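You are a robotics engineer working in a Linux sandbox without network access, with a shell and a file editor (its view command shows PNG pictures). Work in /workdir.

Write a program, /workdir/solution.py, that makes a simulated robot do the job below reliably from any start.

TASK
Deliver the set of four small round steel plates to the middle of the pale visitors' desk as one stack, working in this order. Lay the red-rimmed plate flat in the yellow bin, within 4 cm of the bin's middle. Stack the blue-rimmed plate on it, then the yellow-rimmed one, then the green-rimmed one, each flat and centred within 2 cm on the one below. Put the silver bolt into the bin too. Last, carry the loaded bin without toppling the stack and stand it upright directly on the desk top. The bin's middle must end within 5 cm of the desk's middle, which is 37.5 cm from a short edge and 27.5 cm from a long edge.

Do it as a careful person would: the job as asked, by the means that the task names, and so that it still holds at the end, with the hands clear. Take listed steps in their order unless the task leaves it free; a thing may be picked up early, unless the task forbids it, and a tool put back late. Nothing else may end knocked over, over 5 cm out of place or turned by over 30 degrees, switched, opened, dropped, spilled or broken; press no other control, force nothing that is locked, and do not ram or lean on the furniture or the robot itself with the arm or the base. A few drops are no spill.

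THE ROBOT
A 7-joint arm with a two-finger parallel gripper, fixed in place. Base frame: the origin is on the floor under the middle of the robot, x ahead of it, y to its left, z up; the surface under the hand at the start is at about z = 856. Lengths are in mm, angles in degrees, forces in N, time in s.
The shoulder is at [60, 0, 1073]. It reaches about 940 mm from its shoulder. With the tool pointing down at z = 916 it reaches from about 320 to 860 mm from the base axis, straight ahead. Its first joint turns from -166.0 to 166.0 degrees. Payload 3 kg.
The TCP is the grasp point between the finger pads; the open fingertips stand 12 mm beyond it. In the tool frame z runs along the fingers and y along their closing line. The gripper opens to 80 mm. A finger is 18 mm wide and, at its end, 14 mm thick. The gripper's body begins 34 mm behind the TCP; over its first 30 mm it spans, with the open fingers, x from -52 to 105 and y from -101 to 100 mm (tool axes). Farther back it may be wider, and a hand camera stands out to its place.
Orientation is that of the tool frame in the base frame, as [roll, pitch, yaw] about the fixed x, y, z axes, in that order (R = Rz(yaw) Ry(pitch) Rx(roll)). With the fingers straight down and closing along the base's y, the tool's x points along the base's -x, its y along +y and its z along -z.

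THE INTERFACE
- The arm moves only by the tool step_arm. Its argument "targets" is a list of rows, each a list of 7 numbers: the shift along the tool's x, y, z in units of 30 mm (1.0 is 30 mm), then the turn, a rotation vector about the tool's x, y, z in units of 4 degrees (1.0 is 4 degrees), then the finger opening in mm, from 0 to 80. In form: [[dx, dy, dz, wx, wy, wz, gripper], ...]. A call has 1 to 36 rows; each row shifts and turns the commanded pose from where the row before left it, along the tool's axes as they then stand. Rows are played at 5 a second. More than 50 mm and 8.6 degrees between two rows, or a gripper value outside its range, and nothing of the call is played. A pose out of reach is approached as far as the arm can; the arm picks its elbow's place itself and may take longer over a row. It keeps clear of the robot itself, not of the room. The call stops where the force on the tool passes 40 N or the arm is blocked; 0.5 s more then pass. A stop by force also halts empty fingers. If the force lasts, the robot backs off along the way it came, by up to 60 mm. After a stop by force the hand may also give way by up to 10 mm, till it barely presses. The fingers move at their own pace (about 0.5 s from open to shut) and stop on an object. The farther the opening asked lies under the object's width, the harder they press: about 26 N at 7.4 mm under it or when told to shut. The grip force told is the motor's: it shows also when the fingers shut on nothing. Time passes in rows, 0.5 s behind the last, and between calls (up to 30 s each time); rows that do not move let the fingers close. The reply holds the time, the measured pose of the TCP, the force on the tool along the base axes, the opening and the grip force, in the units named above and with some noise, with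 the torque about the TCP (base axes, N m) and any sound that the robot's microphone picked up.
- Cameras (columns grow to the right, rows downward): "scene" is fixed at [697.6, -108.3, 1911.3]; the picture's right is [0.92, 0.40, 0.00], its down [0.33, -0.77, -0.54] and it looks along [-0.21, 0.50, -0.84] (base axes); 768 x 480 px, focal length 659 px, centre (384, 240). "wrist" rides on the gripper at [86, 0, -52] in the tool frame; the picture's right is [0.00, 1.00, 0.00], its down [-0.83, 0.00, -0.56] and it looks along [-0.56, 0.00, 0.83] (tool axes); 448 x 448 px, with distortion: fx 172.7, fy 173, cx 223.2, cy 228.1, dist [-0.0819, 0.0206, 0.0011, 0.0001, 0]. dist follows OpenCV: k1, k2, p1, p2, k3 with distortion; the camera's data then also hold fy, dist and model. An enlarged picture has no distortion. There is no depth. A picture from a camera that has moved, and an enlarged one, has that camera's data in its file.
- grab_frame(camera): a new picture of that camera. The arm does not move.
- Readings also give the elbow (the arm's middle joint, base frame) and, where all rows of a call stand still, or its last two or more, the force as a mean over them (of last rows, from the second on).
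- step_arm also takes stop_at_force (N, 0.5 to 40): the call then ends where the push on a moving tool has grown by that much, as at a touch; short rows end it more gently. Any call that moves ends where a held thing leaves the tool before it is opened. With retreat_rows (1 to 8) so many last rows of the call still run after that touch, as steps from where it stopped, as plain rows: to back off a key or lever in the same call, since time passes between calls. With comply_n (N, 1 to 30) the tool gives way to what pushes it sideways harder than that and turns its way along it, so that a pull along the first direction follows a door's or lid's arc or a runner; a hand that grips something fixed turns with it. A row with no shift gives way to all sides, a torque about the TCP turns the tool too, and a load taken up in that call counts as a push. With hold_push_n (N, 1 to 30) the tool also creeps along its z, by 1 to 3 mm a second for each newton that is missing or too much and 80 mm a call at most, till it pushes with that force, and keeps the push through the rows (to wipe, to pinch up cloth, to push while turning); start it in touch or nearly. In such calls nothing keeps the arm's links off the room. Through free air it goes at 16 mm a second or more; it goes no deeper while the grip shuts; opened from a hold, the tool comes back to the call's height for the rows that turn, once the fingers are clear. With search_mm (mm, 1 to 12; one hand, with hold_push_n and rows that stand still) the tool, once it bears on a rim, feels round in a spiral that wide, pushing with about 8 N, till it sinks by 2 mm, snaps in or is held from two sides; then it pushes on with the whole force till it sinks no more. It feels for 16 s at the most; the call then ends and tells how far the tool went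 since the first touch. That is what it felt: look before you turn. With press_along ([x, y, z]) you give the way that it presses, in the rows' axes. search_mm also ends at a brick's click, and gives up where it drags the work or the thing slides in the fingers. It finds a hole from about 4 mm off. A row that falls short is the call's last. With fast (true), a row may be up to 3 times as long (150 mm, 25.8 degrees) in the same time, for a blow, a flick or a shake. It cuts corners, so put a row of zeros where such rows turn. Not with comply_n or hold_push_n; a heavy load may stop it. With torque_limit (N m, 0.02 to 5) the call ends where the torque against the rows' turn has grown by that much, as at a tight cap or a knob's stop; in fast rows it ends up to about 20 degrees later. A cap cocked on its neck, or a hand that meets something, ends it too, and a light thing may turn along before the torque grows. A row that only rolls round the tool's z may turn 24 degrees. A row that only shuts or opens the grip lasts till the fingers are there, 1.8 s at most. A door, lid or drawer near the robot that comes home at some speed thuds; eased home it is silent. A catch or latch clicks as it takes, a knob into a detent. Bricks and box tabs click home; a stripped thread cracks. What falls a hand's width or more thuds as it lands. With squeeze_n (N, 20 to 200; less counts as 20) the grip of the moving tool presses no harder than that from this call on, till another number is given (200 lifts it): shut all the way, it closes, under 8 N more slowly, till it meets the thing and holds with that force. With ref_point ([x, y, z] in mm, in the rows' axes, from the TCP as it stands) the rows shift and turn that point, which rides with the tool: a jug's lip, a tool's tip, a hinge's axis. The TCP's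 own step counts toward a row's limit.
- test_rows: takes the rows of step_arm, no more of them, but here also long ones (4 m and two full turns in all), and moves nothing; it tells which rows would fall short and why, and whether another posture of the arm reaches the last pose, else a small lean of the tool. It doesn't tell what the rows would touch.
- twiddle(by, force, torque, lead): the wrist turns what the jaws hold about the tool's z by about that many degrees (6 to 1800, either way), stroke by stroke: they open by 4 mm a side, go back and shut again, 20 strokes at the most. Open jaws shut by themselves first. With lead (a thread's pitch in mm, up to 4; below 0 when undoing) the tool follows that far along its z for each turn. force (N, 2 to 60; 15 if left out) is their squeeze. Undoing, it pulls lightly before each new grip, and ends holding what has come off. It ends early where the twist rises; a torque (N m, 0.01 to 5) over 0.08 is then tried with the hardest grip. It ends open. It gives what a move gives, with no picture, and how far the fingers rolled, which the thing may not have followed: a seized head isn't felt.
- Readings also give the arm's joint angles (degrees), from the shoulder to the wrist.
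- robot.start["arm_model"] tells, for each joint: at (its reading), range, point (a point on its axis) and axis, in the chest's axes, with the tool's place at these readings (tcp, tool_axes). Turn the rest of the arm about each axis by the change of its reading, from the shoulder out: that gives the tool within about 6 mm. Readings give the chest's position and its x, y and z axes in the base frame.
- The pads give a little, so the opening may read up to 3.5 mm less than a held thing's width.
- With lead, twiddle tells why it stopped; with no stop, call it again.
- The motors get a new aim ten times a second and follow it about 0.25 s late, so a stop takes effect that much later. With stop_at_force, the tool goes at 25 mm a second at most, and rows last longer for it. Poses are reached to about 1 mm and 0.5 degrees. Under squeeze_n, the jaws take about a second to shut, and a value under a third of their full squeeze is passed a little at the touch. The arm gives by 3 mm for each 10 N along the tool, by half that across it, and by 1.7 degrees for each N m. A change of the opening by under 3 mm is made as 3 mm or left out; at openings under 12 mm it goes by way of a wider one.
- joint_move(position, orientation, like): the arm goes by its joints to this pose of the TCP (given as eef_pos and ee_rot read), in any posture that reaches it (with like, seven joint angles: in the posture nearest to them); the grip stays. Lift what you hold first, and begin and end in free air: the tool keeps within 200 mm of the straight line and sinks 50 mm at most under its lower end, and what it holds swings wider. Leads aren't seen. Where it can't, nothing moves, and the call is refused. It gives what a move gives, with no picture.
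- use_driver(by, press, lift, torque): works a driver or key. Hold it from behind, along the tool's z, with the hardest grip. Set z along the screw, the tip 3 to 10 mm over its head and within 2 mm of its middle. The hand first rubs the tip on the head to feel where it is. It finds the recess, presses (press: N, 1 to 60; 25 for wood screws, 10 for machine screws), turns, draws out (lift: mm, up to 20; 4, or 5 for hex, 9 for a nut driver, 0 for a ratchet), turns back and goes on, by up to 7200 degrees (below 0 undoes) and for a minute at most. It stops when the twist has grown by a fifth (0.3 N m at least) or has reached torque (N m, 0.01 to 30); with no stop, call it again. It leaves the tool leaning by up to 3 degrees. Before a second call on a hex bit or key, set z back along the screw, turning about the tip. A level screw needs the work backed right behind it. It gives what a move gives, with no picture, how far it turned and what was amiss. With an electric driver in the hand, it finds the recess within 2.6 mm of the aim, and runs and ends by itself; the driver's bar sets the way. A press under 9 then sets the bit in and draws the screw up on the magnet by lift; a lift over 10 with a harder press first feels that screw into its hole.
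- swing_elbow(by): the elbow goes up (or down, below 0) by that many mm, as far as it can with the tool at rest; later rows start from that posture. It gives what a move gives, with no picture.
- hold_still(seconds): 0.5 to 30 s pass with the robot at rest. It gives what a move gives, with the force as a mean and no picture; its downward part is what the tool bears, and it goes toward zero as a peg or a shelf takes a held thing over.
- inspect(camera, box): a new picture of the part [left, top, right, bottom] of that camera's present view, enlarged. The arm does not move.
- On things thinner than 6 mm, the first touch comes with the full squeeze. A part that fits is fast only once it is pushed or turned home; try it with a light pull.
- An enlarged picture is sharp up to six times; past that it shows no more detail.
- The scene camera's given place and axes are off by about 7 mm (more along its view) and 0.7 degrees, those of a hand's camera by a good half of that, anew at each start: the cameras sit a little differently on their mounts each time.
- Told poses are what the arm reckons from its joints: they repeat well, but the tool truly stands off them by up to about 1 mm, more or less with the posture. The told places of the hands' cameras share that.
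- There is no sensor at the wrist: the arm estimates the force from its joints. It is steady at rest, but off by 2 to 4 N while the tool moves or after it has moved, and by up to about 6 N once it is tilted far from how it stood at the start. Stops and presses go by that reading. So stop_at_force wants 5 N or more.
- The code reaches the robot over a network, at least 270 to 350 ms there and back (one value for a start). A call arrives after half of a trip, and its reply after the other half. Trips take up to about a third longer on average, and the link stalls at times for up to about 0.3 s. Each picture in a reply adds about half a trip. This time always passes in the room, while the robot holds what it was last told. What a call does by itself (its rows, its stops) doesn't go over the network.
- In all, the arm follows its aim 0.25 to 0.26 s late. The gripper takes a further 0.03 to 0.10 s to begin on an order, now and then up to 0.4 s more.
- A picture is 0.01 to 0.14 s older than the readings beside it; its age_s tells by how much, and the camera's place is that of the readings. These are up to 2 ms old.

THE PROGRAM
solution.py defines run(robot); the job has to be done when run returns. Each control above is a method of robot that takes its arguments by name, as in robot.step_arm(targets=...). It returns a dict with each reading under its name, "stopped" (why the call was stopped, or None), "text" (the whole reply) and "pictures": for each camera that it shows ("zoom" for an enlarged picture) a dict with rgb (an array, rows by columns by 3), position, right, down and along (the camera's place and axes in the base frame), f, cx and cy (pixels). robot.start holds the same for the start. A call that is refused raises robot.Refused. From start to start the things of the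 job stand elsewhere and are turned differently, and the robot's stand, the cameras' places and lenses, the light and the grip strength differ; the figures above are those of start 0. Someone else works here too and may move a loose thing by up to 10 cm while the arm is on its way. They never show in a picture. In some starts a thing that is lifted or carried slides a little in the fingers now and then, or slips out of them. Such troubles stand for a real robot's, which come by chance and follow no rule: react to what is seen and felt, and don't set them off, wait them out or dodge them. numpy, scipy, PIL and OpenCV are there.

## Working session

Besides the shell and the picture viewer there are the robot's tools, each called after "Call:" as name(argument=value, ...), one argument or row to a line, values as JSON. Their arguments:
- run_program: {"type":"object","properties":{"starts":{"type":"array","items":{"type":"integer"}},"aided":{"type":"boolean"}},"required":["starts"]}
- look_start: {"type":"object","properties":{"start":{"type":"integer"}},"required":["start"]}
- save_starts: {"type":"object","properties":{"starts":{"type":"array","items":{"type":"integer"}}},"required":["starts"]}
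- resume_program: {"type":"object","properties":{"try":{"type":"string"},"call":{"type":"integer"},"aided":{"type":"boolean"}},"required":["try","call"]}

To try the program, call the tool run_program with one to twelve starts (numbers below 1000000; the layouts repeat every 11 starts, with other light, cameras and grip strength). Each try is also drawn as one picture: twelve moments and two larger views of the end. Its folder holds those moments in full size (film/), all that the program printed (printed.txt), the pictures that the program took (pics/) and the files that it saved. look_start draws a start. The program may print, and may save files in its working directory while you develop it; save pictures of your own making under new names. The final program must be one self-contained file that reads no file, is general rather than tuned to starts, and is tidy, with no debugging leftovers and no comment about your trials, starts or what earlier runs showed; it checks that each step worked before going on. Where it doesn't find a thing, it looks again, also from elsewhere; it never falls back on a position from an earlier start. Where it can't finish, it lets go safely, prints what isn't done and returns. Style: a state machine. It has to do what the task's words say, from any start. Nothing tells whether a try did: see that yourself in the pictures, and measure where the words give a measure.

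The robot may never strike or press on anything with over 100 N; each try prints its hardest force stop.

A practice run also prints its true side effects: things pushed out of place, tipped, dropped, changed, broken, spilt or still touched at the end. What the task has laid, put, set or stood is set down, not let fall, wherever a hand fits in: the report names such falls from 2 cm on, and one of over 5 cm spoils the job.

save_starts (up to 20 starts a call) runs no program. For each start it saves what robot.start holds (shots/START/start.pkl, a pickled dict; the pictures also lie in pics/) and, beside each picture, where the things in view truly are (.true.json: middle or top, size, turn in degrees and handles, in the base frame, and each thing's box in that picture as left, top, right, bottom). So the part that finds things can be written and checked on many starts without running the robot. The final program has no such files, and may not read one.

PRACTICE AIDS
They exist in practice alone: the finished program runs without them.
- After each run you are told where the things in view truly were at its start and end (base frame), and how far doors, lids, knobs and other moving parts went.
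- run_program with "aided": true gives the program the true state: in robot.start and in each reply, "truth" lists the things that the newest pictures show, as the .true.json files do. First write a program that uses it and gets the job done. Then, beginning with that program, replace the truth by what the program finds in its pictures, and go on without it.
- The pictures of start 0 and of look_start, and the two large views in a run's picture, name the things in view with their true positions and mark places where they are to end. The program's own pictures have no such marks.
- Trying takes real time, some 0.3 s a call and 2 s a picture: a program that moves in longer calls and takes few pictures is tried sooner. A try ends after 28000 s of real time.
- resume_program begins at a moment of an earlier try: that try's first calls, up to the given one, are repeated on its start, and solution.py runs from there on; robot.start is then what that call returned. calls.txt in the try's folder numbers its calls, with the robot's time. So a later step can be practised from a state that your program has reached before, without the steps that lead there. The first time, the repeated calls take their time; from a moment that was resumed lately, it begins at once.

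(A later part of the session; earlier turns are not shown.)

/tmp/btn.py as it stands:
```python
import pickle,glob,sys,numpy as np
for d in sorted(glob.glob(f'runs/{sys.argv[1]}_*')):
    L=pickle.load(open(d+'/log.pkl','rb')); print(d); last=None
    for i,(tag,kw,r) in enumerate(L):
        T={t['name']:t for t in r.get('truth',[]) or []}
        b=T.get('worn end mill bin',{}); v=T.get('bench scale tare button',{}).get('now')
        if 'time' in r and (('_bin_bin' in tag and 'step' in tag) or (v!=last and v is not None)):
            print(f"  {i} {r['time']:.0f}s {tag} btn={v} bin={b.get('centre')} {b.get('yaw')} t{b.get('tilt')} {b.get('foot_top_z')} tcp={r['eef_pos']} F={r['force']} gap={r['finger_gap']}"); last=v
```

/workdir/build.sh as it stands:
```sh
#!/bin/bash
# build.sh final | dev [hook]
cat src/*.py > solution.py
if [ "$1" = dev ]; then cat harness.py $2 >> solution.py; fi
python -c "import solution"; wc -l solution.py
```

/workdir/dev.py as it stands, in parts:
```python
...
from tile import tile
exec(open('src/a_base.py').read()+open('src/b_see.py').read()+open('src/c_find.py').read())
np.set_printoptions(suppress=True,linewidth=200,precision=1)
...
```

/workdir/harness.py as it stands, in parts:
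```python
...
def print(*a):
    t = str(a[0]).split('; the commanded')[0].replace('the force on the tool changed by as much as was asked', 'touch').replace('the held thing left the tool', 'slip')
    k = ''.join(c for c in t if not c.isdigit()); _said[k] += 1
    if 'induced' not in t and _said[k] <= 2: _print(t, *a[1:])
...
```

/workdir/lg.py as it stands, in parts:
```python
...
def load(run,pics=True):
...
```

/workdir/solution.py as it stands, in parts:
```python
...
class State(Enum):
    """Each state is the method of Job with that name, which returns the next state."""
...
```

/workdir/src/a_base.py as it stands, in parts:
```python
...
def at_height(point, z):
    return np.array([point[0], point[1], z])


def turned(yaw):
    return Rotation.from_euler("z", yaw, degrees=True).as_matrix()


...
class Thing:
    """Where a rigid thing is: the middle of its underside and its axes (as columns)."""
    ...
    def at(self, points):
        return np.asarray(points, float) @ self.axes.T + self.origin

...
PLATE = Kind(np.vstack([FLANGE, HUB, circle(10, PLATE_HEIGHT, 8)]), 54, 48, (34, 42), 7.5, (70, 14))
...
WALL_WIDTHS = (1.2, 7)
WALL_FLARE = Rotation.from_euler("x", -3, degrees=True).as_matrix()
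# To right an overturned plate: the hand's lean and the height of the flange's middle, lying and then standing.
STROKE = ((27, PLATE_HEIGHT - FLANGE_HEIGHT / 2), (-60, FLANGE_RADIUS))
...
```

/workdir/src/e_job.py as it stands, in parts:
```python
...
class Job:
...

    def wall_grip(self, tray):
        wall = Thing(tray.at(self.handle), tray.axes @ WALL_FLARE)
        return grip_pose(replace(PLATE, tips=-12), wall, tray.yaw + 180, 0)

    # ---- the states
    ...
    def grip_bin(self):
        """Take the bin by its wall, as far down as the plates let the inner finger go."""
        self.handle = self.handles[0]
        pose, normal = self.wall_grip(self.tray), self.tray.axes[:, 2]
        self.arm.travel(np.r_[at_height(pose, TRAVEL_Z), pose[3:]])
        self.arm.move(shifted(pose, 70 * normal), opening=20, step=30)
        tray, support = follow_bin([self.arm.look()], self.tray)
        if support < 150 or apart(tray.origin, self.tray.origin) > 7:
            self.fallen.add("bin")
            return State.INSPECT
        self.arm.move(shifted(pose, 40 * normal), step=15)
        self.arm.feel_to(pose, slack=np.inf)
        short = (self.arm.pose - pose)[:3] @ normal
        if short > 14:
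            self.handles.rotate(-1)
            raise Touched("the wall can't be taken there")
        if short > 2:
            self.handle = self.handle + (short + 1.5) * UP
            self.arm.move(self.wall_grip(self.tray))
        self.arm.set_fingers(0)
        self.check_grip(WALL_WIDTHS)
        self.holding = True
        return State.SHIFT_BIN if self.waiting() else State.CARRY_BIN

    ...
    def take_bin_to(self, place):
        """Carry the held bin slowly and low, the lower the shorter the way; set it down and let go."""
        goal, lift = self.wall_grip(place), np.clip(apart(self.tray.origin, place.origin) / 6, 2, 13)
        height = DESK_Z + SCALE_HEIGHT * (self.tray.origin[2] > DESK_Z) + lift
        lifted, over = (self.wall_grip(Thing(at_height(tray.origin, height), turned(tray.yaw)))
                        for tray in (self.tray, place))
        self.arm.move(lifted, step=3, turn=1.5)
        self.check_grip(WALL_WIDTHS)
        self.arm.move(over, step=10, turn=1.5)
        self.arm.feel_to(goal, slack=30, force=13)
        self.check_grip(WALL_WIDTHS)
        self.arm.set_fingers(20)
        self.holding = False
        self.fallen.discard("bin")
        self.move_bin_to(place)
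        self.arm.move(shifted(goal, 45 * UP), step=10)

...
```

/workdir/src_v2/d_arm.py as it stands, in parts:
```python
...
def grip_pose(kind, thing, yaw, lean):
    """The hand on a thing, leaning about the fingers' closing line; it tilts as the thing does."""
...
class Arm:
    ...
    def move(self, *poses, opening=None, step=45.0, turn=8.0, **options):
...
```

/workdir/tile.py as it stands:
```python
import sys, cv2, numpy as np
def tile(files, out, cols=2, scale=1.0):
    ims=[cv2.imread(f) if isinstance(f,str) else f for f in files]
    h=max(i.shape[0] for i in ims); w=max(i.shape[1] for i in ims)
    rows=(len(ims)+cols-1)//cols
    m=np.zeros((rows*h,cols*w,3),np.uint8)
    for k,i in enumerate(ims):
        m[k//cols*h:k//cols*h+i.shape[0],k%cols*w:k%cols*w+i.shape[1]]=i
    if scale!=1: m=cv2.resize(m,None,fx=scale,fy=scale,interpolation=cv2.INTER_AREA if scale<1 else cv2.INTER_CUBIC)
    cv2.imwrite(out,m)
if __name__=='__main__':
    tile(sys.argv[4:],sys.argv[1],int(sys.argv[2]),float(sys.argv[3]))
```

View /tmp/t.png

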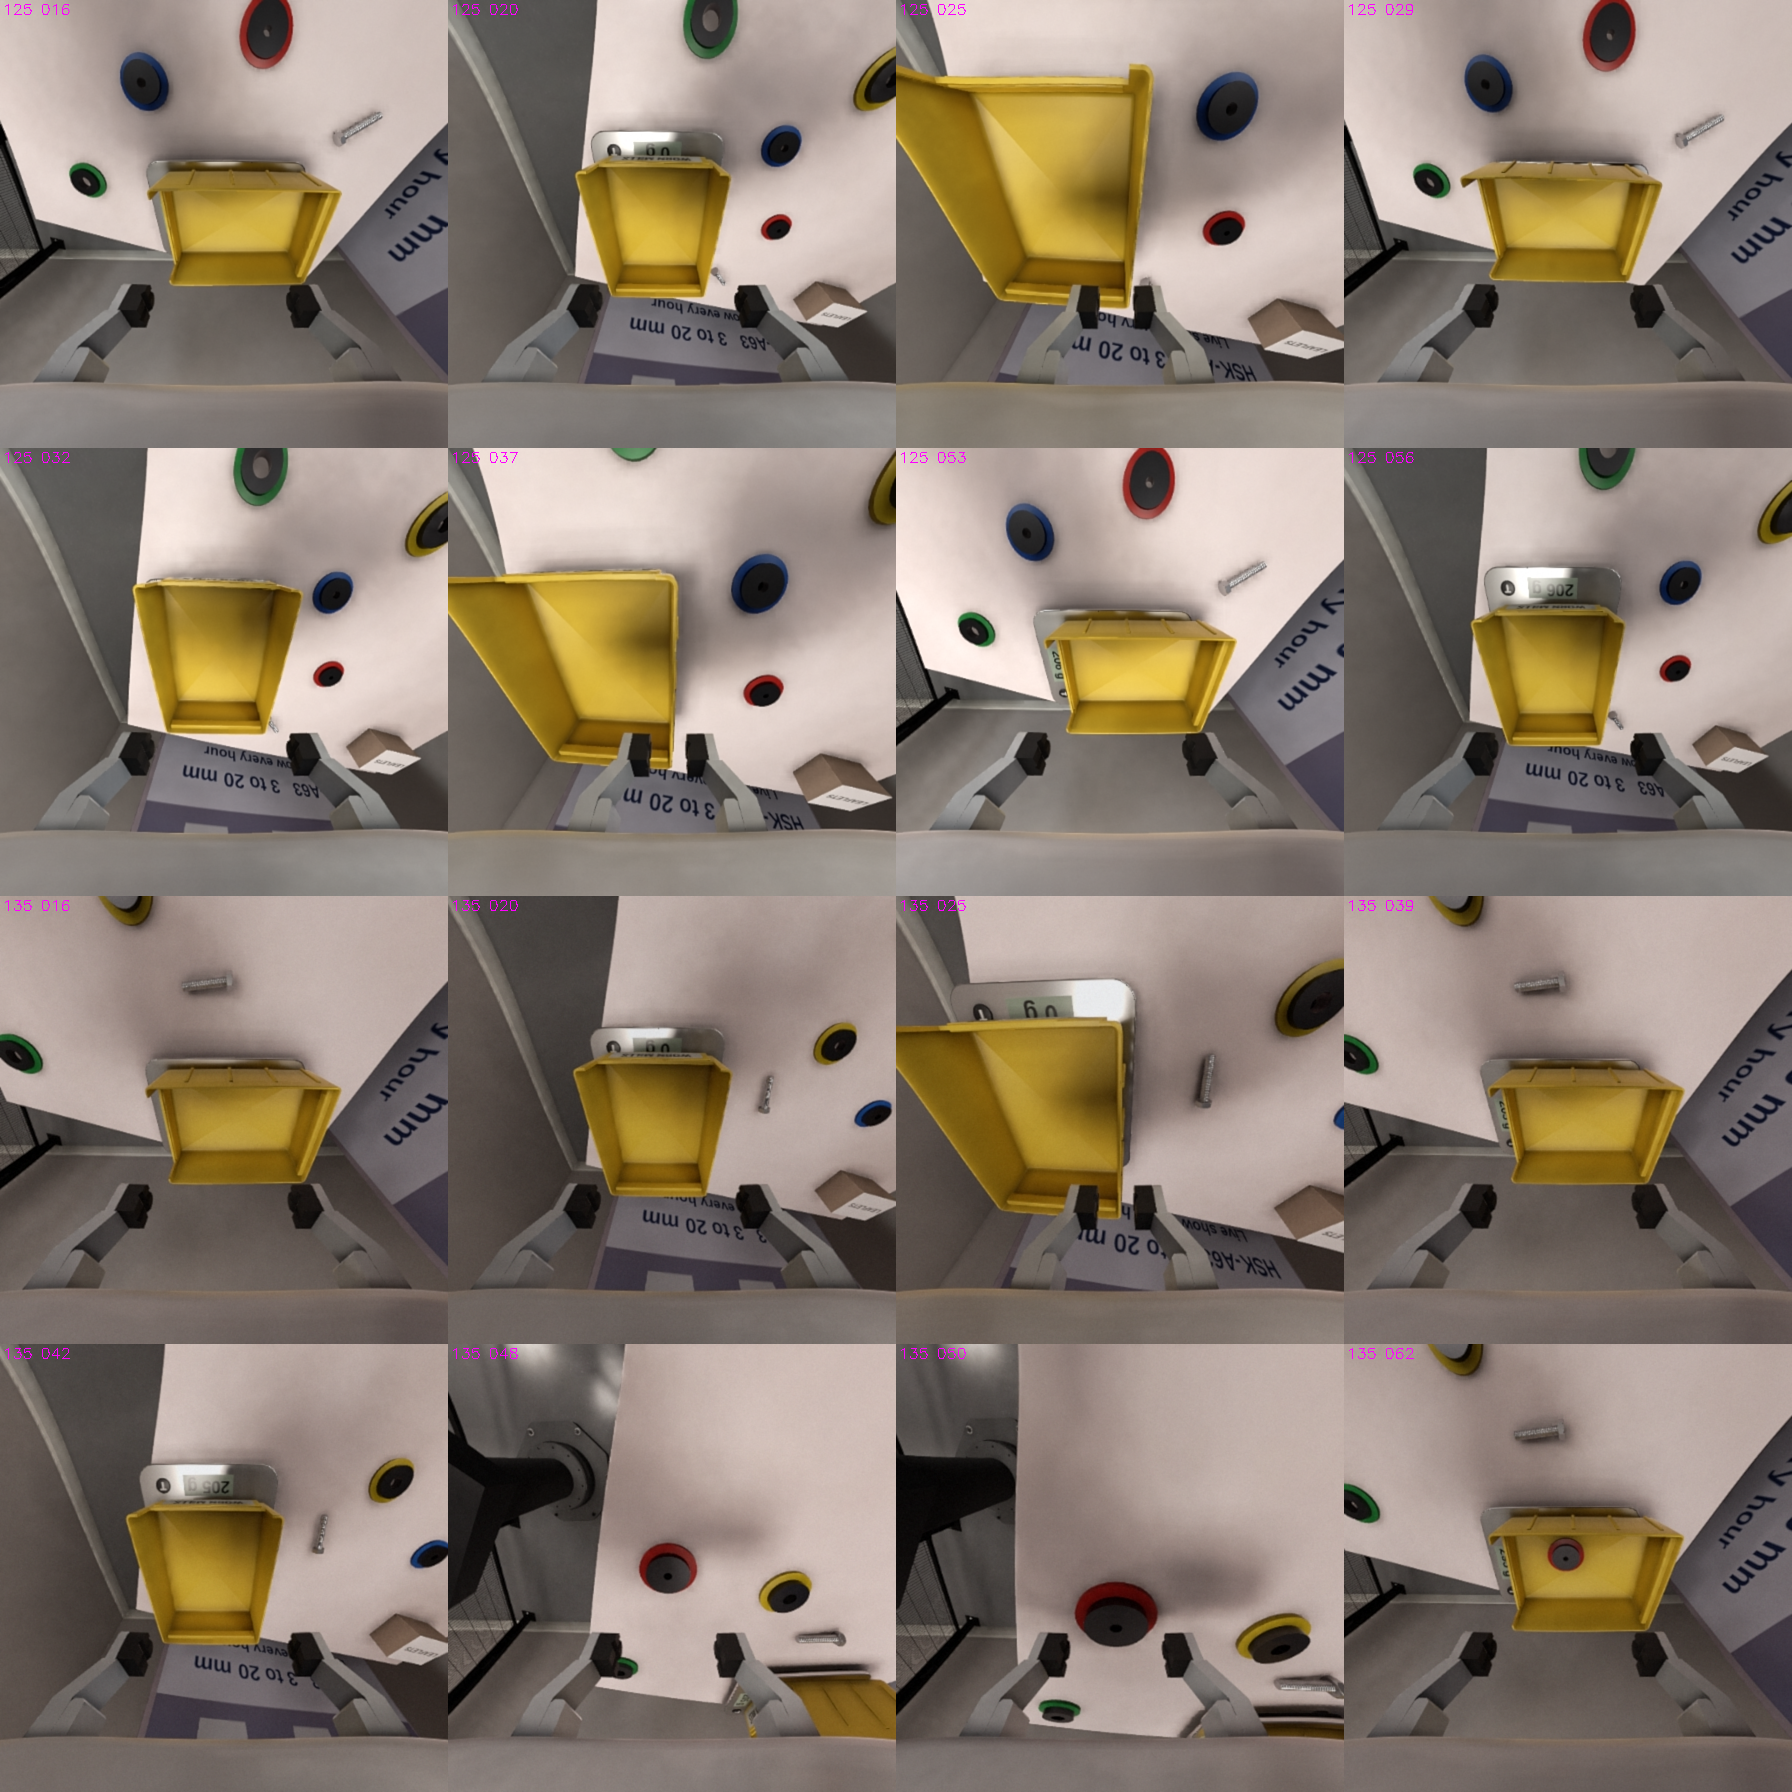

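```bash
cd /workdir && cp solution.py final_v3.py && cp -r src src_v3 && cat hook_move.py && ./build.sh dev && cat > hook_shift.py <<'E'

def HOOK(job):
    f = job.approach
    job.approach = lambda: State.END
E
./build.sh dev hook_shift.py
```

```text
def HOOK(job):
    import random
    shift_bin, done = job.shift_bin, []
    rec = job.arm.robot
    def hooked():
        if done: return shift_bin()
        done.append(1)
        old = job.tray
        while True:
            s = random.uniform(45, 100) * unit(random.uniform(0, 360))
            place = Thing(old.at(s), old.axes)
            if -95 < s[0] < 72 and abs(s[1]) < 68 and overreach(job.wall_grip(place)) < -5: break
        job.take_bin_to(place); job.tray = old; job.arm.rise()
        print('moved by', s.round()[:2])
        return State.GRIP_BIN
    job.shift_bin = hooked
    approach = job.approach
    def stop():
        T = [t for t in rec.grab_frame(camera='wrist').get('truth', []) if t['name'] == 'worn end mill bin']
        print('bin at', job.scale.local(np.array(T[0]['centre'], float)).round()[:2], T[0]['yaw'], T[0]['tilt'], 'believed', job.scale.local(job.tray.origin).round(), 'shifts', job.visits[State.SHIFT_BIN, 'bin'] - 1, job.fallen)
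        return State.END
    job.approach = stop
    job.report = lambda: 0
1537 solution.py
1541 solution.py
```

Call:
run_program(
  starts=[135,125],
  aided=true,
)

```text
start 135: the program ran to its end; ended at 62 s after 35 calls; force stops 0; side effects: none; picture: runs/048_start135/film.png
truly, at the start (base frame, mm): stop disc middle [391.0, 353.0, 862.0], turned -22.0 degrees; mill bin top [750.0, 329.0, 879.0], turned -45.0 degrees; stop disc middle [482.0, 589.0, 862.0], turned 117.0 degrees; stop disc middle [499.0, 419.0, 862.0], turned -17.0 degrees; stop disc middle [464.0, 173.0, 862.0], turned -36.0 degrees; bolt middle [605.0, 419.0, 865.0], turned -131.0 degrees; worn end mill bin middle [751.0, 329.0, 910.0], turned -45.0 degrees; visitor counter top [537.0, 519.0, 856.0], turned -64.0 degrees
truly, at the end (base frame, mm): stop disc middle [391.0, 353.0, 862.0], turned -22.0 degrees; mill bin top [759.0, 337.0, 878.0], turned -45.0 degrees; stop disc middle [482.0, 589.0, 862.0], turned 117.0 degrees; stop disc middle [499.0, 419.0, 862.0], turned -17.0 degrees; stop disc middle [464.0, 173.0, 862.0], turned -36.0 degrees; bolt middle [605.0, 419.0, 865.0], turned -131.0 degrees; worn end mill bin middle [759.0, 337.0, 909.0], turned -45.0 degrees; visitor counter top [537.0, 519.0, 856.0], turned -64.0 degrees; bench scale middle [737.0, 316.0, 865.0], turned -45.0 degrees; bench scale tare button middle [716.0, 216.0, 875.0], slid to -0.0 (shut 0.0, open 2.0)
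truly, parts that move: bench scale tare button slides from 0 (shut) to 2 (open) mm: 0.2 at the start, 0 to 0.2 on the way, -0 at the end
Not done: the red-rimmed plate isn't stacked; the blue-rimmed plate isn't stacked; the yellow-rimmed plate isn't stacked; the green-rimmed plate isn't stacked; the bolt isn't in the bin; the bin doesn't stand at the desk's middle
61 s

start 125: the program ran to its end; ended at 63 s after 35 calls; force stops 0; side effects: none; picture: runs/048_start125/film.png
truly, at the start (base frame, mm): stop disc middle [535.0, 456.0, 862.0], turned -110.0 degrees; mill bin top [669.0, 294.0, 879.0], turned -45.0 degrees; stop disc middle [470.0, 333.0, 862.0], turned 100.0 degrees; stop disc middle [351.0, 348.0, 862.0], turned 3.0 degrees; stop disc middle [470.0, 172.0, 862.0], turned -94.0 degrees; bolt middle [684.0, 489.0, 865.0], turned 77.0 degrees; worn end mill bin middle [669.0, 295.0, 910.0], turned -45.0 degrees; visitor counter top [501.0, 484.0, 856.0], turned -64.0 degrees; potted plant middle [242.0, 556.0, 933.0], turned -45.0 degrees; bowl of dried flowers middle [286.0, 694.0, 911.0], turned -45.0 degrees
truly, at the end (base frame, mm): stop disc middle [535.0, 456.0, 862.0], turned -110.0 degrees; mill bin top [677.0, 304.0, 878.0], turned -44.0 degrees; stop disc middle [470.0, 333.0, 862.0], turned 100.0 degrees; stop disc middle [351.0, 348.0, 862.0], turned 3.0 degrees; stop disc middle [470.0, 172.0, 862.0], turned -94.0 degrees; bolt middle [684.0, 489.0, 865.0], turned 77.0 degrees; worn end mill bin middle [677.0, 304.0, 909.0], turned -44.0 degrees; visitor counter top [501.0, 484.0, 856.0], turned -64.0 degrees; bench scale middle [656.0, 281.0, 865.0], turned -45.0 degrees; bench scale tare button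 middle [634.0, 182.0, 875.0], slid to -0.0 (shut 0.0, open 2.0)
truly, parts that move: bench scale tare button slides from 0 (shut) to 2 (open) mm: 0.2 at the start, -0 to 0.2 on the way, -0 at the end
Not done: the red-rimmed plate isn't stacked; the blue-rimmed plate isn't stacked; the yellow-rimmed plate isn't stacked; the green-rimmed plate isn't stacked; the bolt isn't in the bin; the bin doesn't stand at the desk's middle
62 s
```

```bash
cd /workdir && python3 /tmp/btn.py 048; python3 - <<'E'
import sys,glob,cv2
sys.path.insert(0,'/workdir')
from tile import tile
ims=[]
for s in (125,135):
    W=sorted(glob.glob(f'runs/048_start{s}/pics/*_wrist.png'),key=lambda f:int(f.split('/')[-1].split('_')[0]))
    for f in W[-4:]:
        im=cv2.imread(f); cv2.putText(im,f'{s} '+f.split('/')[-1][:3],(2,14),0,.5,(255,0,255),1); ims.append(im)
tile(ims,'/tmp/t.png',4,1.0)
E
```

```text
runs/048_start125
  3 6s step_arm:survey_desk btn=0.2 bin=[669.0, 295.0, 910.0] -45.0 t1 [874.0, 946.0] tcp=[573.1, 339.5, 1156.4] F=[0.3, -0.5, 0.8] gap=79.9
  18 37s step_arm:grip_bin_bin btn=0.2 bin=[669.0, 295.0, 910.0] -45.0 t1 [874.0, 946.0] tcp=[603.8, 333.6, 1056.8] F=[-1.2, 0.2, 0.2] gap=79.9
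  19 38s step_arm:grip_bin_bin btn=0.2 bin=[669.0, 295.0, 910.0] -45.0 t1 [874.0, 946.0] tcp=[603.2, 332.8, 998.8] F=[1.1, -0.1, -0.3] gap=19.6
  21 40s step_arm:grip_bin_bin btn=0.2 bin=[669.0, 295.0, 910.0] -45.0 t1 [874.0, 946.0] tcp=[604.1, 333.3, 968.5] F=[0.1, 1.7, -0.9] gap=19.6
  22 43s step_arm:grip_bin_bin btn=0.2 bin=[669.0, 295.0, 910.0] -45.0 t1 [874.0, 946.0] tcp=[604.2, 332.7, 928.9] F=[-0.2, 1.4, 0.9] gap=19.6
  23 45s step_arm:grip_bin_bin btn=-0.0 bin=[669.0, 295.0, 910.0] -45.0 t1 [874.0, 946.0] tcp=[604.1, 332.8, 928.8] F=[-0.6, 1.5, 0.8] gap=3.0
  24 46s step_arm:shift_bin_bin btn=-0.0 bin=[669.0, 296.0, 912.0] -45.0 t1 [875.0, 950.0] tcp=[603.8, 333.7, 931.2] F=[-0.3, 0.3, -3.3] gap=3.0
  25 48s step_arm:shift_bin_bin btn=-0.0 bin=[677.0, 303.0, 913.0] -45.0 t1 [876.0, 951.0] tcp=[612.1, 341.0, 932.4] F=[-0.8, 0.6, -3.2] gap=3.0
  26 49s step_arm:shift_bin_bin btn=-0.0 bin=[677.0, 305.0, 910.0] -44.0 t1 [874.0, 947.0] tcp=[612.2, 342.3, 929.1] F=[-0.7, 0.9, -1.0] gap=3.0
  27 50s step_arm:shift_bin_bin btn=-0.0 bin=[677.0, 304.0, 909.0] -44.0 t0 [874.0, 944.0] tcp=[612.2, 342.3, 929.2] F=[-0.4, 0.9, 0.4] gap=20.0
  28 52s step_arm:shift_bin_bin btn=-0.0 bin=[677.0, 304.0, 909.0] -44.0 t0 [874.0, 944.0] tcp=[611.9, 341.1, 973.4] F=[-0.4, 0.5, -0.9] gap=20.0
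runs/048_start135
  3 8s step_arm:survey_desk btn=0.2 bin=[751.0, 329.0, 910.0] -45.0 t1 [874.0, 946.0] tcp=[620.3, 400.3, 1155.6] F=[0.6, 2.1, 1.8] gap=79.9
  18 37s step_arm:grip_bin_bin btn=0.2 bin=[751.0, 329.0, 910.0] -45.0 t1 [874.0, 946.0] tcp=[686.7, 367.9, 1056.8] F=[-1.0, 1.7, 2.7] gap=79.9
  19 38s step_arm:grip_bin_bin btn=0.2 bin=[751.0, 329.0, 910.0] -45.0 t1 [874.0, 946.0] tcp=[685.3, 370.8, 999.0] F=[-0.1, -0.2, 1.6] gap=19.8
  21 41s step_arm:grip_bin_bin btn=0.2 bin=[751.0, 329.0, 910.0] -45.0 t1 [874.0, 946.0] tcp=[686.0, 369.6, 968.5] F=[-1.5, 1.7, 1.8] gap=19.8
  22 44s step_arm:grip_bin_bin btn=0.2 bin=[751.0, 329.0, 910.0] -45.0 t1 [874.0, 946.0] tcp=[685.8, 370.2, 929.5] F=[-1.1, 3.0, 2.3] gap=19.8
  23 45s step_arm:grip_bin_bin btn=0.0 bin=[749.0, 330.0, 910.0] -45.0 t1 [874.0, 946.0] tcp=[685.6, 370.3, 929.5] F=[-1.5, 3.4, 2.4] gap=2.9
  24 46s step_arm:shift_bin_bin btn=-0.0 bin=[750.0, 329.0, 910.0] -45.0 t1 [874.0, 946.0] tcp=[685.9, 369.6, 929.9] F=[-1.1, 3.5, 1.1] gap=2.9
  25 48s step_arm:shift_bin_bin btn=-0.0 bin=[759.0, 338.0, 912.0] -45.0 t1 [875.0, 948.0] tcp=[695.1, 377.5, 930.9] F=[0.1, 2.1, -0.2] gap=2.9
  26 49s step_arm:shift_bin_bin btn=-0.0 bin=[759.0, 338.0, 910.0] -45.0 t0 [874.0, 946.0] tcp=[694.5, 377.2, 929.6] F=[-0.9, 2.7, 0.8] gap=2.9
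  27 50s step_arm:shift_bin_bin btn=-0.0 bin=[759.0, 337.0, 909.0] -45.0 t0 [874.0, 944.0] tcp=[694.5, 377.2, 930.1] F=[-0.4, 2.3, 2.0] gap=20.0
  28 52s step_arm:shift_bin_bin btn=-0.0 bin=[759.0, 337.0, 909.0] -45.0 t0 [874.0, 944.0] tcp=[695.0, 377.5, 974.4] F=[-0.2, 3.0, 1.9] gap=20.0
```

View /tmp/t.png

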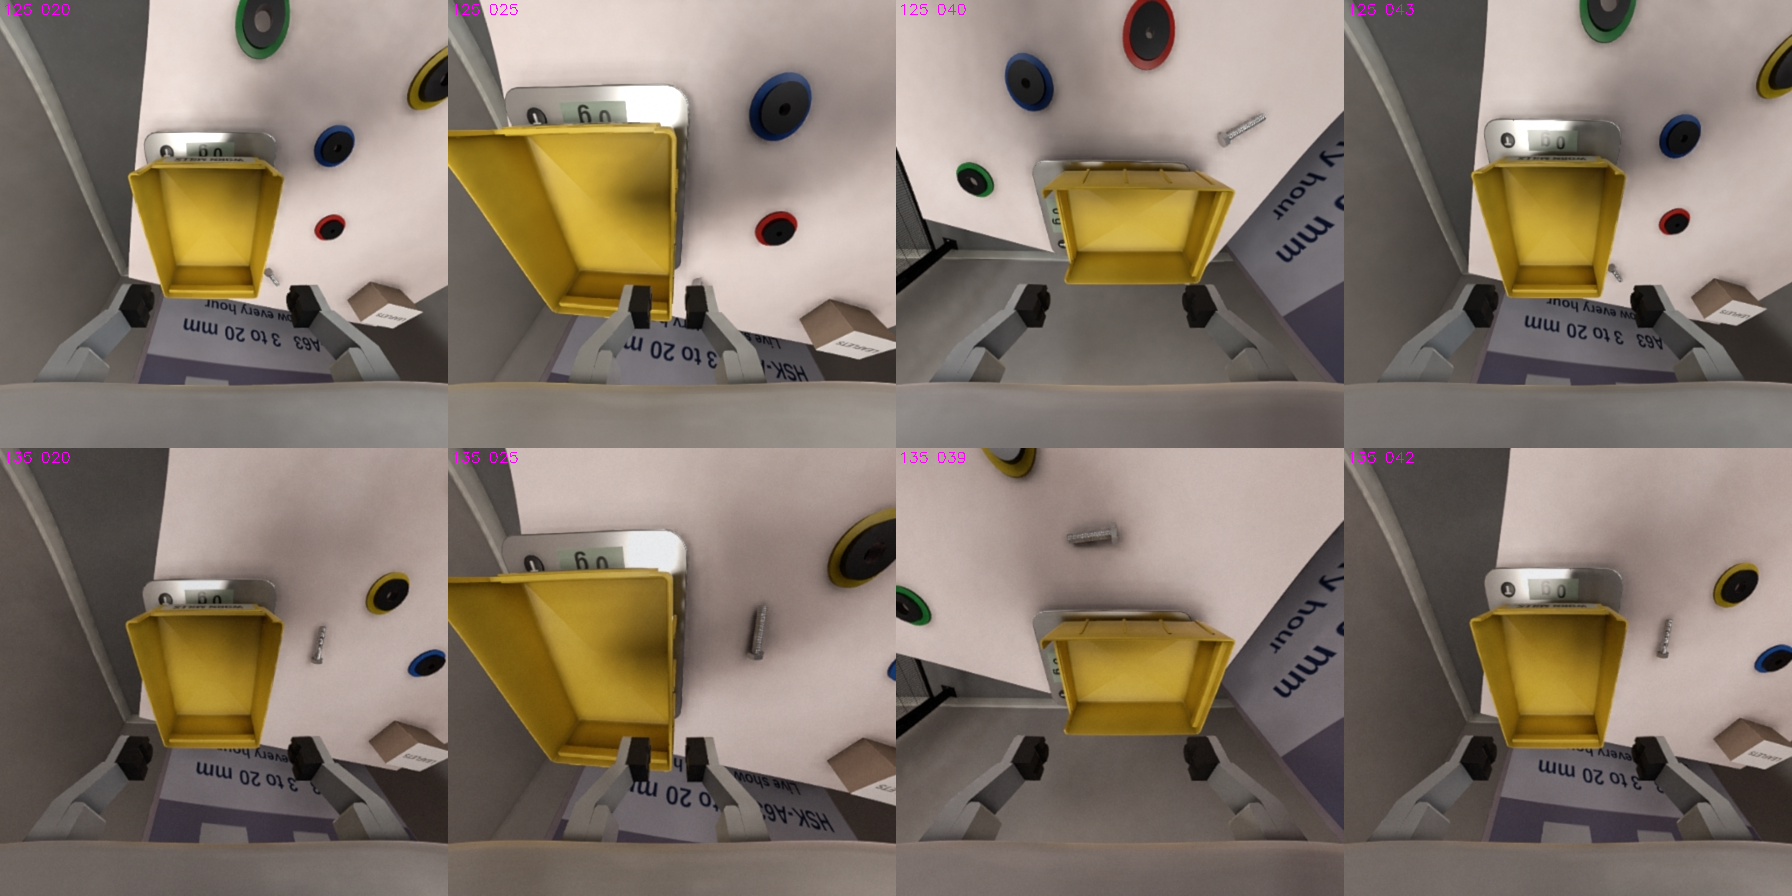

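```bash
cd /workdir && cat > probe.py <<'E'
def show(tag, r):
    T = {t['name']: t for t in r.get('truth', []) or []}
    b = T.get('worn end mill bin', {})
    print(tag, r['time'], r['eef_pos'], r['ee_rot'], r['force'], r['finger_gap'], 'bin', {k: v for k, v in b.items() if k not in ('name', 'box', 'size')}, 'btn', T.get('bench scale tare button', {}).get('now'))
def run(robot):
    show('start', robot.start)
    show('scene', robot.grab_frame(camera='scene'))
    show('wrist', robot.grab_frame(camera='wrist'))
E
cp probe.py solution.py
```

```text
(no output)
```

Call:
resume_program(
  try="047_start135",
  call=23,
  aided=true,
)

```text
start 135: the program crashed; ended at 48 s after 1 calls; force stops 0; side effects: mill bin is still touched; picture: runs/049_start135/film.png
truly, at the start (base frame, mm): stop disc middle [391.0, 353.0, 862.0], turned -22.0 degrees; mill bin top [750.0, 329.0, 879.0], turned -45.0 degrees; stop disc middle [482.0, 589.0, 862.0], turned 117.0 degrees; stop disc middle [499.0, 419.0, 862.0], turned -17.0 degrees; stop disc middle [464.0, 173.0, 862.0], turned -36.0 degrees; bolt middle [605.0, 419.0, 865.0], turned -131.0 degrees; worn end mill bin middle [751.0, 329.0, 910.0], turned -45.0 degrees; visitor counter top [537.0, 519.0, 856.0], turned -64.0 degrees
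truly, at the end (base frame, mm): stop disc middle [391.0, 353.0, 862.0], turned -22.0 degrees; mill bin top [749.0, 330.0, 879.0], turned -45.0 degrees; stop disc middle [499.0, 419.0, 862.0], turned -17.0 degrees; stop disc middle [464.0, 173.0, 862.0], turned -36.0 degrees; bolt middle [605.0, 419.0, 865.0], turned -131.0 degrees; worn end mill bin middle [749.0, 330.0, 910.0], turned -45.0 degrees; visitor counter top [537.0, 519.0, 856.0], turned -64.0 degrees; bench scale middle [737.0, 316.0, 865.0], turned -45.0 degrees; bench scale tare button middle [716.0, 216.0, 875.0], slid to 0.3 (shut 0.0, open 2.0); potted plant middle [323.0, 592.0, 933.0], turned -45.0 degrees; leaflet box middle [575.0, 780.0, 886.0], turned -64.0 degrees
truly, parts that move: bench scale tare button slides from 0 (shut) to 2 (open) mm: 0.2 at the start, 0.2 to 0.4 on the way, 0.3 at the end
start 47.4 [685.7, 370.2, 928.0] [-177.3, -0.1, -135.1] [-0.3, 1.0, 1.3] 2.9 bin {'centre': [749.0, 330.0, 910.0], 'yaw': -45.0, 'tilt': 1, 'foot_top_z': [874.0, 946.0], 'handles': [[680.0, 262.0, 910.0]]} btn 0.4
Traceback (most recent call last):
  File "solution.py", line 7, in run
    show('scene', robot.grab_frame(camera='scene'))
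    ~~~~^^^^^^^^^^^^^^^^^^^^^^^^^^^^^^^^^^^^^^^^^^^
  File "solution.py", line 4, in show
    print(tag, r['time'], r['eef_pos'], r['ee_rot'], r['force'], r['finger_gap'], 'bin', {k: v for k, v in b.items() if k not in ('name', 'box', 'size')}, 'btn', T.get('bench scale tare button', {}).get('now'))
               ~^^^^^^^^
KeyError: 'time'
```

Call:
resume_program(
  try="047_start135",
  call=24,
  aided=true,
)

```text
start 135: the program crashed; ended at 49 s after 1 calls; force stops 0; side effects: mill bin is still touched; picture: runs/050_start135/film.png
truly, at the start (base frame, mm): stop disc middle [391.0, 353.0, 862.0], turned -22.0 degrees; mill bin top [750.0, 329.0, 879.0], turned -45.0 degrees; stop disc middle [482.0, 589.0, 862.0], turned 117.0 degrees; stop disc middle [499.0, 419.0, 862.0], turned -17.0 degrees; stop disc middle [464.0, 173.0, 862.0], turned -36.0 degrees; bolt middle [605.0, 419.0, 865.0], turned -131.0 degrees; worn end mill bin middle [751.0, 329.0, 910.0], turned -45.0 degrees; visitor counter top [537.0, 519.0, 856.0], turned -64.0 degrees
truly, at the end (base frame, mm): stop disc middle [391.0, 353.0, 862.0], turned -22.0 degrees; mill bin top [751.0, 330.0, 882.0], turned -45.0 degrees; stop disc middle [499.0, 419.0, 862.0], turned -17.0 degrees; stop disc middle [464.0, 173.0, 862.0], turned -36.0 degrees; bolt middle [605.0, 419.0, 865.0], turned -131.0 degrees; worn end mill bin middle [751.0, 330.0, 913.0], turned -45.0 degrees; visitor counter top [537.0, 519.0, 856.0], turned -64.0 degrees; bench scale middle [737.0, 316.0, 865.0], turned -45.0 degrees; bench scale tare button middle [716.0, 216.0, 875.0], slid to -0.0 (shut 0.0, open 2.0); potted plant middle [323.0, 592.0, 933.0], turned -45.0 degrees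; leaflet box middle [575.0, 780.0, 886.0], turned -64.0 degrees
truly, parts that move: bench scale tare button slides from 0 (shut) to 2 (open) mm: 0.4 at the start, -0 to 0.4 on the way, -0 at the end
start 48.5 [686.8, 369.9, 930.1] [-177.0, 0.2, -135.1] [-0.2, 1.6, -0.5] 2.9 bin {'centre': [751.0, 330.0, 912.0], 'yaw': -45.0, 'tilt': 0, 'foot_top_z': [876.0, 948.0], 'handles': [[682.0, 262.0, 912.0]]} btn -0.0
Traceback (most recent call last):
  File "solution.py", line 7, in run
    show('scene', robot.grab_frame(camera='scene'))
    ~~~~^^^^^^^^^^^^^^^^^^^^^^^^^^^^^^^^^^^^^^^^^^^
  File "solution.py", line 4, in show
    print(tag, r['time'], r['eef_pos'], r['ee_rot'], r['force'], r['finger_gap'], 'bin', {k: v for k, v in b.items() if k not in ('name', 'box', 'size')}, 'btn', T.get('bench scale tare button', {}).get('now'))
               ~^^^^^^^^
KeyError: 'time'
```

Call:
resume_program(
  try="047_start135",
  call=25,
  aided=true,
)

```text
start 135: the program crashed; ended at 50 s after 1 calls; force stops 0; side effects: mill bin is still touched; picture: runs/051_start135/film.png
truly, at the start (base frame, mm): stop disc middle [391.0, 353.0, 862.0], turned -22.0 degrees; mill bin top [750.0, 329.0, 879.0], turned -45.0 degrees; stop disc middle [482.0, 589.0, 862.0], turned 117.0 degrees; stop disc middle [499.0, 419.0, 862.0], turned -17.0 degrees; stop disc middle [464.0, 173.0, 862.0], turned -36.0 degrees; bolt middle [605.0, 419.0, 865.0], turned -131.0 degrees; worn end mill bin middle [751.0, 329.0, 910.0], turned -45.0 degrees; visitor counter top [537.0, 519.0, 856.0], turned -64.0 degrees
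truly, at the end (base frame, mm): stop disc middle [391.0, 353.0, 862.0], turned -22.0 degrees; mill bin top [758.0, 337.0, 883.0], turned -45.0 degrees; stop disc middle [499.0, 419.0, 862.0], turned -17.0 degrees; stop disc middle [464.0, 173.0, 862.0], turned -36.0 degrees; bolt middle [605.0, 419.0, 865.0], turned -131.0 degrees; worn end mill bin middle [758.0, 338.0, 914.0], turned -45.0 degrees; visitor counter top [537.0, 519.0, 856.0], turned -64.0 degrees; bench scale middle [737.0, 316.0, 865.0], turned -45.0 degrees; bench scale tare button middle [716.0, 216.0, 875.0], slid to -0.0 (shut 0.0, open 2.0); leaflet box middle [575.0, 780.0, 886.0], turned -64.0 degrees; potted plant middle [323.0, 592.0, 933.0], turned -45.0 degrees
truly, parts that move: bench scale tare button slides from 0 (shut) to 2 (open) mm: 0.4 at the start, -0 to 0.4 on the way, -0 at the end
start 49.7 [694.3, 377.3, 931.8] [-177.1, 0.0, -134.6] [0.8, 1.0, 0.1] 2.9 bin {'centre': [758.0, 338.0, 914.0], 'yaw': -45.0, 'tilt': 0, 'foot_top_z': [878.0, 950.0], 'handles': [[690.0, 269.0, 914.0]]} btn -0.0
Traceback (most recent call last):
  File "solution.py", line 7, in run
    show('scene', robot.grab_frame(camera='scene'))
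    ~~~~^^^^^^^^^^^^^^^^^^^^^^^^^^^^^^^^^^^^^^^^^^^
  File "solution.py", line 4, in show
    print(tag, r['time'], r['eef_pos'], r['ee_rot'], r['force'], r['finger_gap'], 'bin', {k: v for k, v in b.items() if k not in ('name', 'box', 'size')}, 'btn', T.get('bench scale tare button', {}).get('now'))
               ~^^^^^^^^
KeyError: 'time'
```

Call:
resume_program(
  try="047_start135",
  call=34,
  aided=true,
)

```text
start 135: the program crashed; ended at 65 s after 1 calls; force stops 0; side effects: none; picture: runs/052_start135/film.png
truly, at the start (base frame, mm): stop disc middle [391.0, 353.0, 862.0], turned -22.0 degrees; mill bin top [750.0, 329.0, 879.0], turned -45.0 degrees; stop disc middle [482.0, 589.0, 862.0], turned 117.0 degrees; stop disc middle [499.0, 419.0, 862.0], turned -17.0 degrees; stop disc middle [464.0, 173.0, 862.0], turned -36.0 degrees; bolt middle [605.0, 419.0, 865.0], turned -131.0 degrees; worn end mill bin middle [751.0, 329.0, 910.0], turned -45.0 degrees; visitor counter top [537.0, 519.0, 856.0], turned -64.0 degrees
truly, at the end (base frame, mm): stop disc middle [391.0, 353.0, 862.0], turned -22.0 degrees; mill bin top [758.0, 338.0, 878.0], turned -45.0 degrees; stop disc middle [482.0, 589.0, 862.0], turned 117.0 degrees; stop disc middle [499.0, 419.0, 862.0], turned -17.0 degrees; stop disc middle [464.0, 173.0, 862.0], turned -36.0 degrees; bolt middle [605.0, 419.0, 865.0], turned -131.0 degrees; worn end mill bin middle [758.0, 338.0, 909.0], turned -45.0 degrees; visitor counter top [537.0, 519.0, 856.0], turned -64.0 degrees; bench scale middle [737.0, 316.0, 865.0], turned -45.0 degrees; bench scale tare button middle [716.0, 216.0, 875.0], slid to -0.0 (shut 0.0, open 2.0)
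truly, parts that move: bench scale tare button slides from 0 (shut) to 2 (open) mm: 0.4 at the start, -0 to 0.4 on the way, -0 at the end
start 63.7 [706.7, 309.2, 1055.6] [179.9, -0.1, -134.6] [0.1, 2.3, 0.1] 79.9 bin {'centre': [758.0, 338.0, 909.0], 'yaw': -45.0, 'tilt': 0, 'foot_top_z': [874.0, 944.0], 'handles': [[690.0, 269.0, 908.0]]} btn -0.0
Traceback (most recent call last):
  File "solution.py", line 7, in run
    show('scene', robot.grab_frame(camera='scene'))
    ~~~~^^^^^^^^^^^^^^^^^^^^^^^^^^^^^^^^^^^^^^^^^^^
  File "solution.py", line 4, in show
    print(tag, r['time'], r['eef_pos'], r['ee_rot'], r['force'], r['finger_gap'], 'bin', {k: v for k, v in b.items() if k not in ('name', 'box', 'size')}, 'btn', T.get('bench scale tare button', {}).get('now'))
               ~^^^^^^^^
KeyError: 'time'
```

```bash
cd /workdir && cp final_v3.py solution.py && ls runs | tail -5
```

```text
048_start135
049_start135
050_start135
051_start135
052_start135
```

```bash
cd /workdir && cat > probe.py <<'E'
def run(robot):
    r = robot.start
    T = {t['name']: t for t in r.get('truth', []) or []}
    b = T.get('worn end mill bin', {})
    print(r.get('time'), r.get('eef_pos'), r.get('ee_rot'), r.get('finger_gap'), 'bin', {k: v for k, v in b.items() if k not in ('name', 'box', 'size')}, 'btn', T.get('bench scale tare button', {}).get('now'))
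E
cp probe.py solution.py
```

```text
(no output)
```

Call:
resume_program(
  try="047_start125",
  call=32,
  aided=true,
)

```text
start 125: the program ran to its end; ended at 56 s after 0 calls; force stops 0; side effects: none; picture: runs/053_start125/film.png
truly, at the start (base frame, mm): stop disc middle [535.0, 456.0, 862.0], turned -110.0 degrees; mill bin top [669.0, 294.0, 879.0], turned -45.0 degrees; stop disc middle [470.0, 333.0, 862.0], turned 100.0 degrees; stop disc middle [351.0, 348.0, 862.0], turned 3.0 degrees; stop disc middle [470.0, 172.0, 862.0], turned -94.0 degrees; bolt middle [684.0, 489.0, 865.0], turned 77.0 degrees; worn end mill bin middle [669.0, 295.0, 910.0], turned -45.0 degrees; visitor counter top [501.0, 484.0, 856.0], turned -64.0 degrees; potted plant middle [242.0, 556.0, 933.0], turned -45.0 degrees; bowl of dried flowers middle [286.0, 694.0, 911.0], turned -45.0 degrees
truly, at the end (base frame, mm): stop disc middle [535.0, 456.0, 862.0], turned -110.0 degrees; mill bin top [641.0, 282.0, 879.0], turned -46.0 degrees; stop disc middle [470.0, 333.0, 862.0], turned 100.0 degrees; stop disc middle [351.0, 348.0, 862.0], turned 3.0 degrees; bolt middle [684.0, 489.0, 865.0], turned 77.0 degrees; worn end mill bin middle [641.0, 283.0, 910.0], turned -46.0 degrees; visitor counter top [501.0, 484.0, 856.0], turned -64.0 degrees; bench scale middle [656.0, 281.0, 865.0], turned -45.0 degrees; potted plant middle [242.0, 556.0, 933.0], turned -45.0 degrees; leaflet box middle [540.0, 745.0, 886.0], turned -64.0 degrees
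55.9 [576.0, 321.8, 929.7] [-177.0, -0.1, -136.1] 20.4 bin {'centre': [641.0, 283.0, 910.0], 'yaw': -46.0, 'tilt': 1, 'foot_top_z': [874.0, 946.0], 'handles': [[571.0, 216.0, 910.0]]} btn None
```

Call:
resume_program(
  try="047_start125",
  call=33,
  aided=true,
)

```text
start 125: the program ran to its end; ended at 57 s after 0 calls; force stops 0; side effects: mill bin is still touched; picture: runs/054_start125/film.png
truly, at the start (base frame, mm): stop disc middle [535.0, 456.0, 862.0], turned -110.0 degrees; mill bin top [669.0, 294.0, 879.0], turned -45.0 degrees; stop disc middle [470.0, 333.0, 862.0], turned 100.0 degrees; stop disc middle [351.0, 348.0, 862.0], turned 3.0 degrees; stop disc middle [470.0, 172.0, 862.0], turned -94.0 degrees; bolt middle [684.0, 489.0, 865.0], turned 77.0 degrees; worn end mill bin middle [669.0, 295.0, 910.0], turned -45.0 degrees; visitor counter top [501.0, 484.0, 856.0], turned -64.0 degrees; potted plant middle [242.0, 556.0, 933.0], turned -45.0 degrees; bowl of dried flowers middle [286.0, 694.0, 911.0], turned -45.0 degrees
truly, at the end (base frame, mm): stop disc middle [535.0, 456.0, 862.0], turned -110.0 degrees; mill bin top [641.0, 283.0, 879.0], turned -46.0 degrees; stop disc middle [470.0, 333.0, 862.0], turned 100.0 degrees; stop disc middle [351.0, 348.0, 862.0], turned 3.0 degrees; bolt middle [684.0, 489.0, 865.0], turned 77.0 degrees; worn end mill bin middle [641.0, 283.0, 910.0], turned -46.0 degrees; visitor counter top [501.0, 484.0, 856.0], turned -64.0 degrees; bench scale middle [656.0, 281.0, 865.0], turned -45.0 degrees; potted plant middle [242.0, 556.0, 933.0], turned -45.0 degrees; leaflet box middle [540.0, 745.0, 886.0], turned -64.0 degrees
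57.1 [576.0, 322.0, 930.0] [-177.0, -0.1, -136.1] 3.0 bin {'centre': [641.0, 283.0, 910.0], 'yaw': -46.0, 'tilt': 1, 'foot_top_z': [874.0, 946.0], 'handles': [[571.0, 216.0, 910.0]]} btn None
```

Call:
resume_program(
  try="047_start125",
  call=35,
  aided=true,
)

```text
start 125: the program ran to its end; ended at 61 s after 0 calls; force stops 0; side effects: mill bin is still touched; picture: runs/055_start125/film.png
truly, at the start (base frame, mm): stop disc middle [535.0, 456.0, 862.0], turned -110.0 degrees; mill bin top [669.0, 294.0, 879.0], turned -45.0 degrees; stop disc middle [470.0, 333.0, 862.0], turned 100.0 degrees; stop disc middle [351.0, 348.0, 862.0], turned 3.0 degrees; stop disc middle [470.0, 172.0, 862.0], turned -94.0 degrees; bolt middle [684.0, 489.0, 865.0], turned 77.0 degrees; worn end mill bin middle [669.0, 295.0, 910.0], turned -45.0 degrees; visitor counter top [501.0, 484.0, 856.0], turned -64.0 degrees; potted plant middle [242.0, 556.0, 933.0], turned -45.0 degrees; bowl of dried flowers middle [286.0, 694.0, 911.0], turned -45.0 degrees
truly, at the end (base frame, mm): stop disc middle [535.0, 456.0, 862.0], turned -110.0 degrees; mill bin top [678.0, 304.0, 885.0], turned -45.0 degrees; stop disc middle [470.0, 333.0, 862.0], turned 100.0 degrees; stop disc middle [351.0, 348.0, 862.0], turned 3.0 degrees; stop disc middle [470.0, 172.0, 862.0], turned -94.0 degrees; bolt middle [684.0, 489.0, 865.0], turned 77.0 degrees; worn end mill bin middle [678.0, 304.0, 916.0], turned -45.0 degrees; visitor counter top [501.0, 484.0, 856.0], turned -64.0 degrees; bench scale middle [656.0, 281.0, 865.0], turned -45.0 degrees; bench scale tare button middle [634.0, 182.0, 875.0], slid to -0.0 (shut 0.0, open 2.0); leaflet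 box middle [540.0, 745.0, 886.0], turned -64.0 degrees; potted plant middle [242.0, 556.0, 933.0], turned -45.0 degrees
truly, parts that move: bench scale tare button slides from 0 (shut) to 2 (open) mm: -0 at the start, -0 to -0 on the way, -0 at the end
60.4 [612.1, 341.8, 936.0] [-177.0, 0.4, -135.1] 3.0 bin {'centre': [678.0, 304.0, 916.0], 'yaw': -45.0, 'tilt': 0, 'foot_top_z': [880.0, 952.0], 'handles': [[609.0, 235.0, 915.0]]} btn None
```

```bash
cd /workdir && cp final_v3.py solution.py
```

```text
(no output)
```

```bash
cd /workdir && python3 - <<'E'
import re
def sub(f,a,b):
    s=open(f).read(); assert s.count(a)==1,(f,a,s.count(a)); open(f,'w').write(s.replace(a,b))
sub('src/a_base.py','''WALL_FLARE = Rotation.from_euler("x", -3, degrees=True).as_matrix()
''','''WALL_FLARE = 3.0
BIN_TIP = 2.0   # the hand leans so much more as it takes the bin, which lifts the side that rests on the button
''')
sub('src/e_job.py','''    def wall_grip(self, tray):
        wall = Thing(tray.at(self.handle), tray.axes @ WALL_FLARE)
        return grip_pose(replace(PLATE, tips=-12), wall, tray.yaw + 180, 0)
''','''    def wall_grip(self, tray, tip=0.0):
        axes = tray.axes @ Rotation.from_euler("x", -WALL_FLARE - tip, degrees=True).as_matrix()
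        return grip_pose(replace(PLATE, tips=-12), Thing(tray.at(self.handle), axes), tray.yaw + 180, 0)
''')
sub('src/e_job.py','''        pose, normal = self.wall_grip(self.tray), self.tray.axes[:, 2]
''','''        pose, normal = self.wall_grip(self.tray, BIN_TIP), self.tray.axes[:, 2]
''')
sub('src/e_job.py','''            self.arm.move(self.wall_grip(self.tray))
''','''            self.arm.move(self.wall_grip(self.tray, BIN_TIP))
''')
sub('src/e_job.py','''        lifted, over = (self.wall_grip(Thing(at_height(tray.origin, height), turned(tray.yaw)))
                        for tray in (self.tray, place))
''','''        lifted, over = (self.wall_grip(Thing(at_height(tray.origin, height), turned(tray.yaw)), tip)
                        for tray, tip in ((self.tray, BIN_TIP), (place, 0)))
''')
E
./build.sh dev hook_shift.py
cat > /tmp/btn2.py <<'E'
import pickle,glob,sys,numpy as np
for d in sorted(sum([glob.glob(f'runs/{r}_*') for r in sys.argv[1:]],[])):
    L=pickle.load(open(d+'/log.pkl','rb')); out=[]
    for i,(tag,kw,r) in enumerate(L):
        T={t['name']:t for t in r.get('truth',[]) or []}
        b=T.get('worn end mill bin',{}); v=T.get('bench scale tare button',{}).get('now')
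        if 'time' in r and '_bin_bin' in tag and 'step' in tag and r['eef_pos'][2]<960:
            out.append(f"{v}/{b.get('foot_top_z')[0]:.0f}-{b.get('foot_top_z')[1]:.0f}/r{r['ee_rot'][0]+180:.1f}")
    print(d[5:],*out)
E
```

```text
1542 solution.py
```

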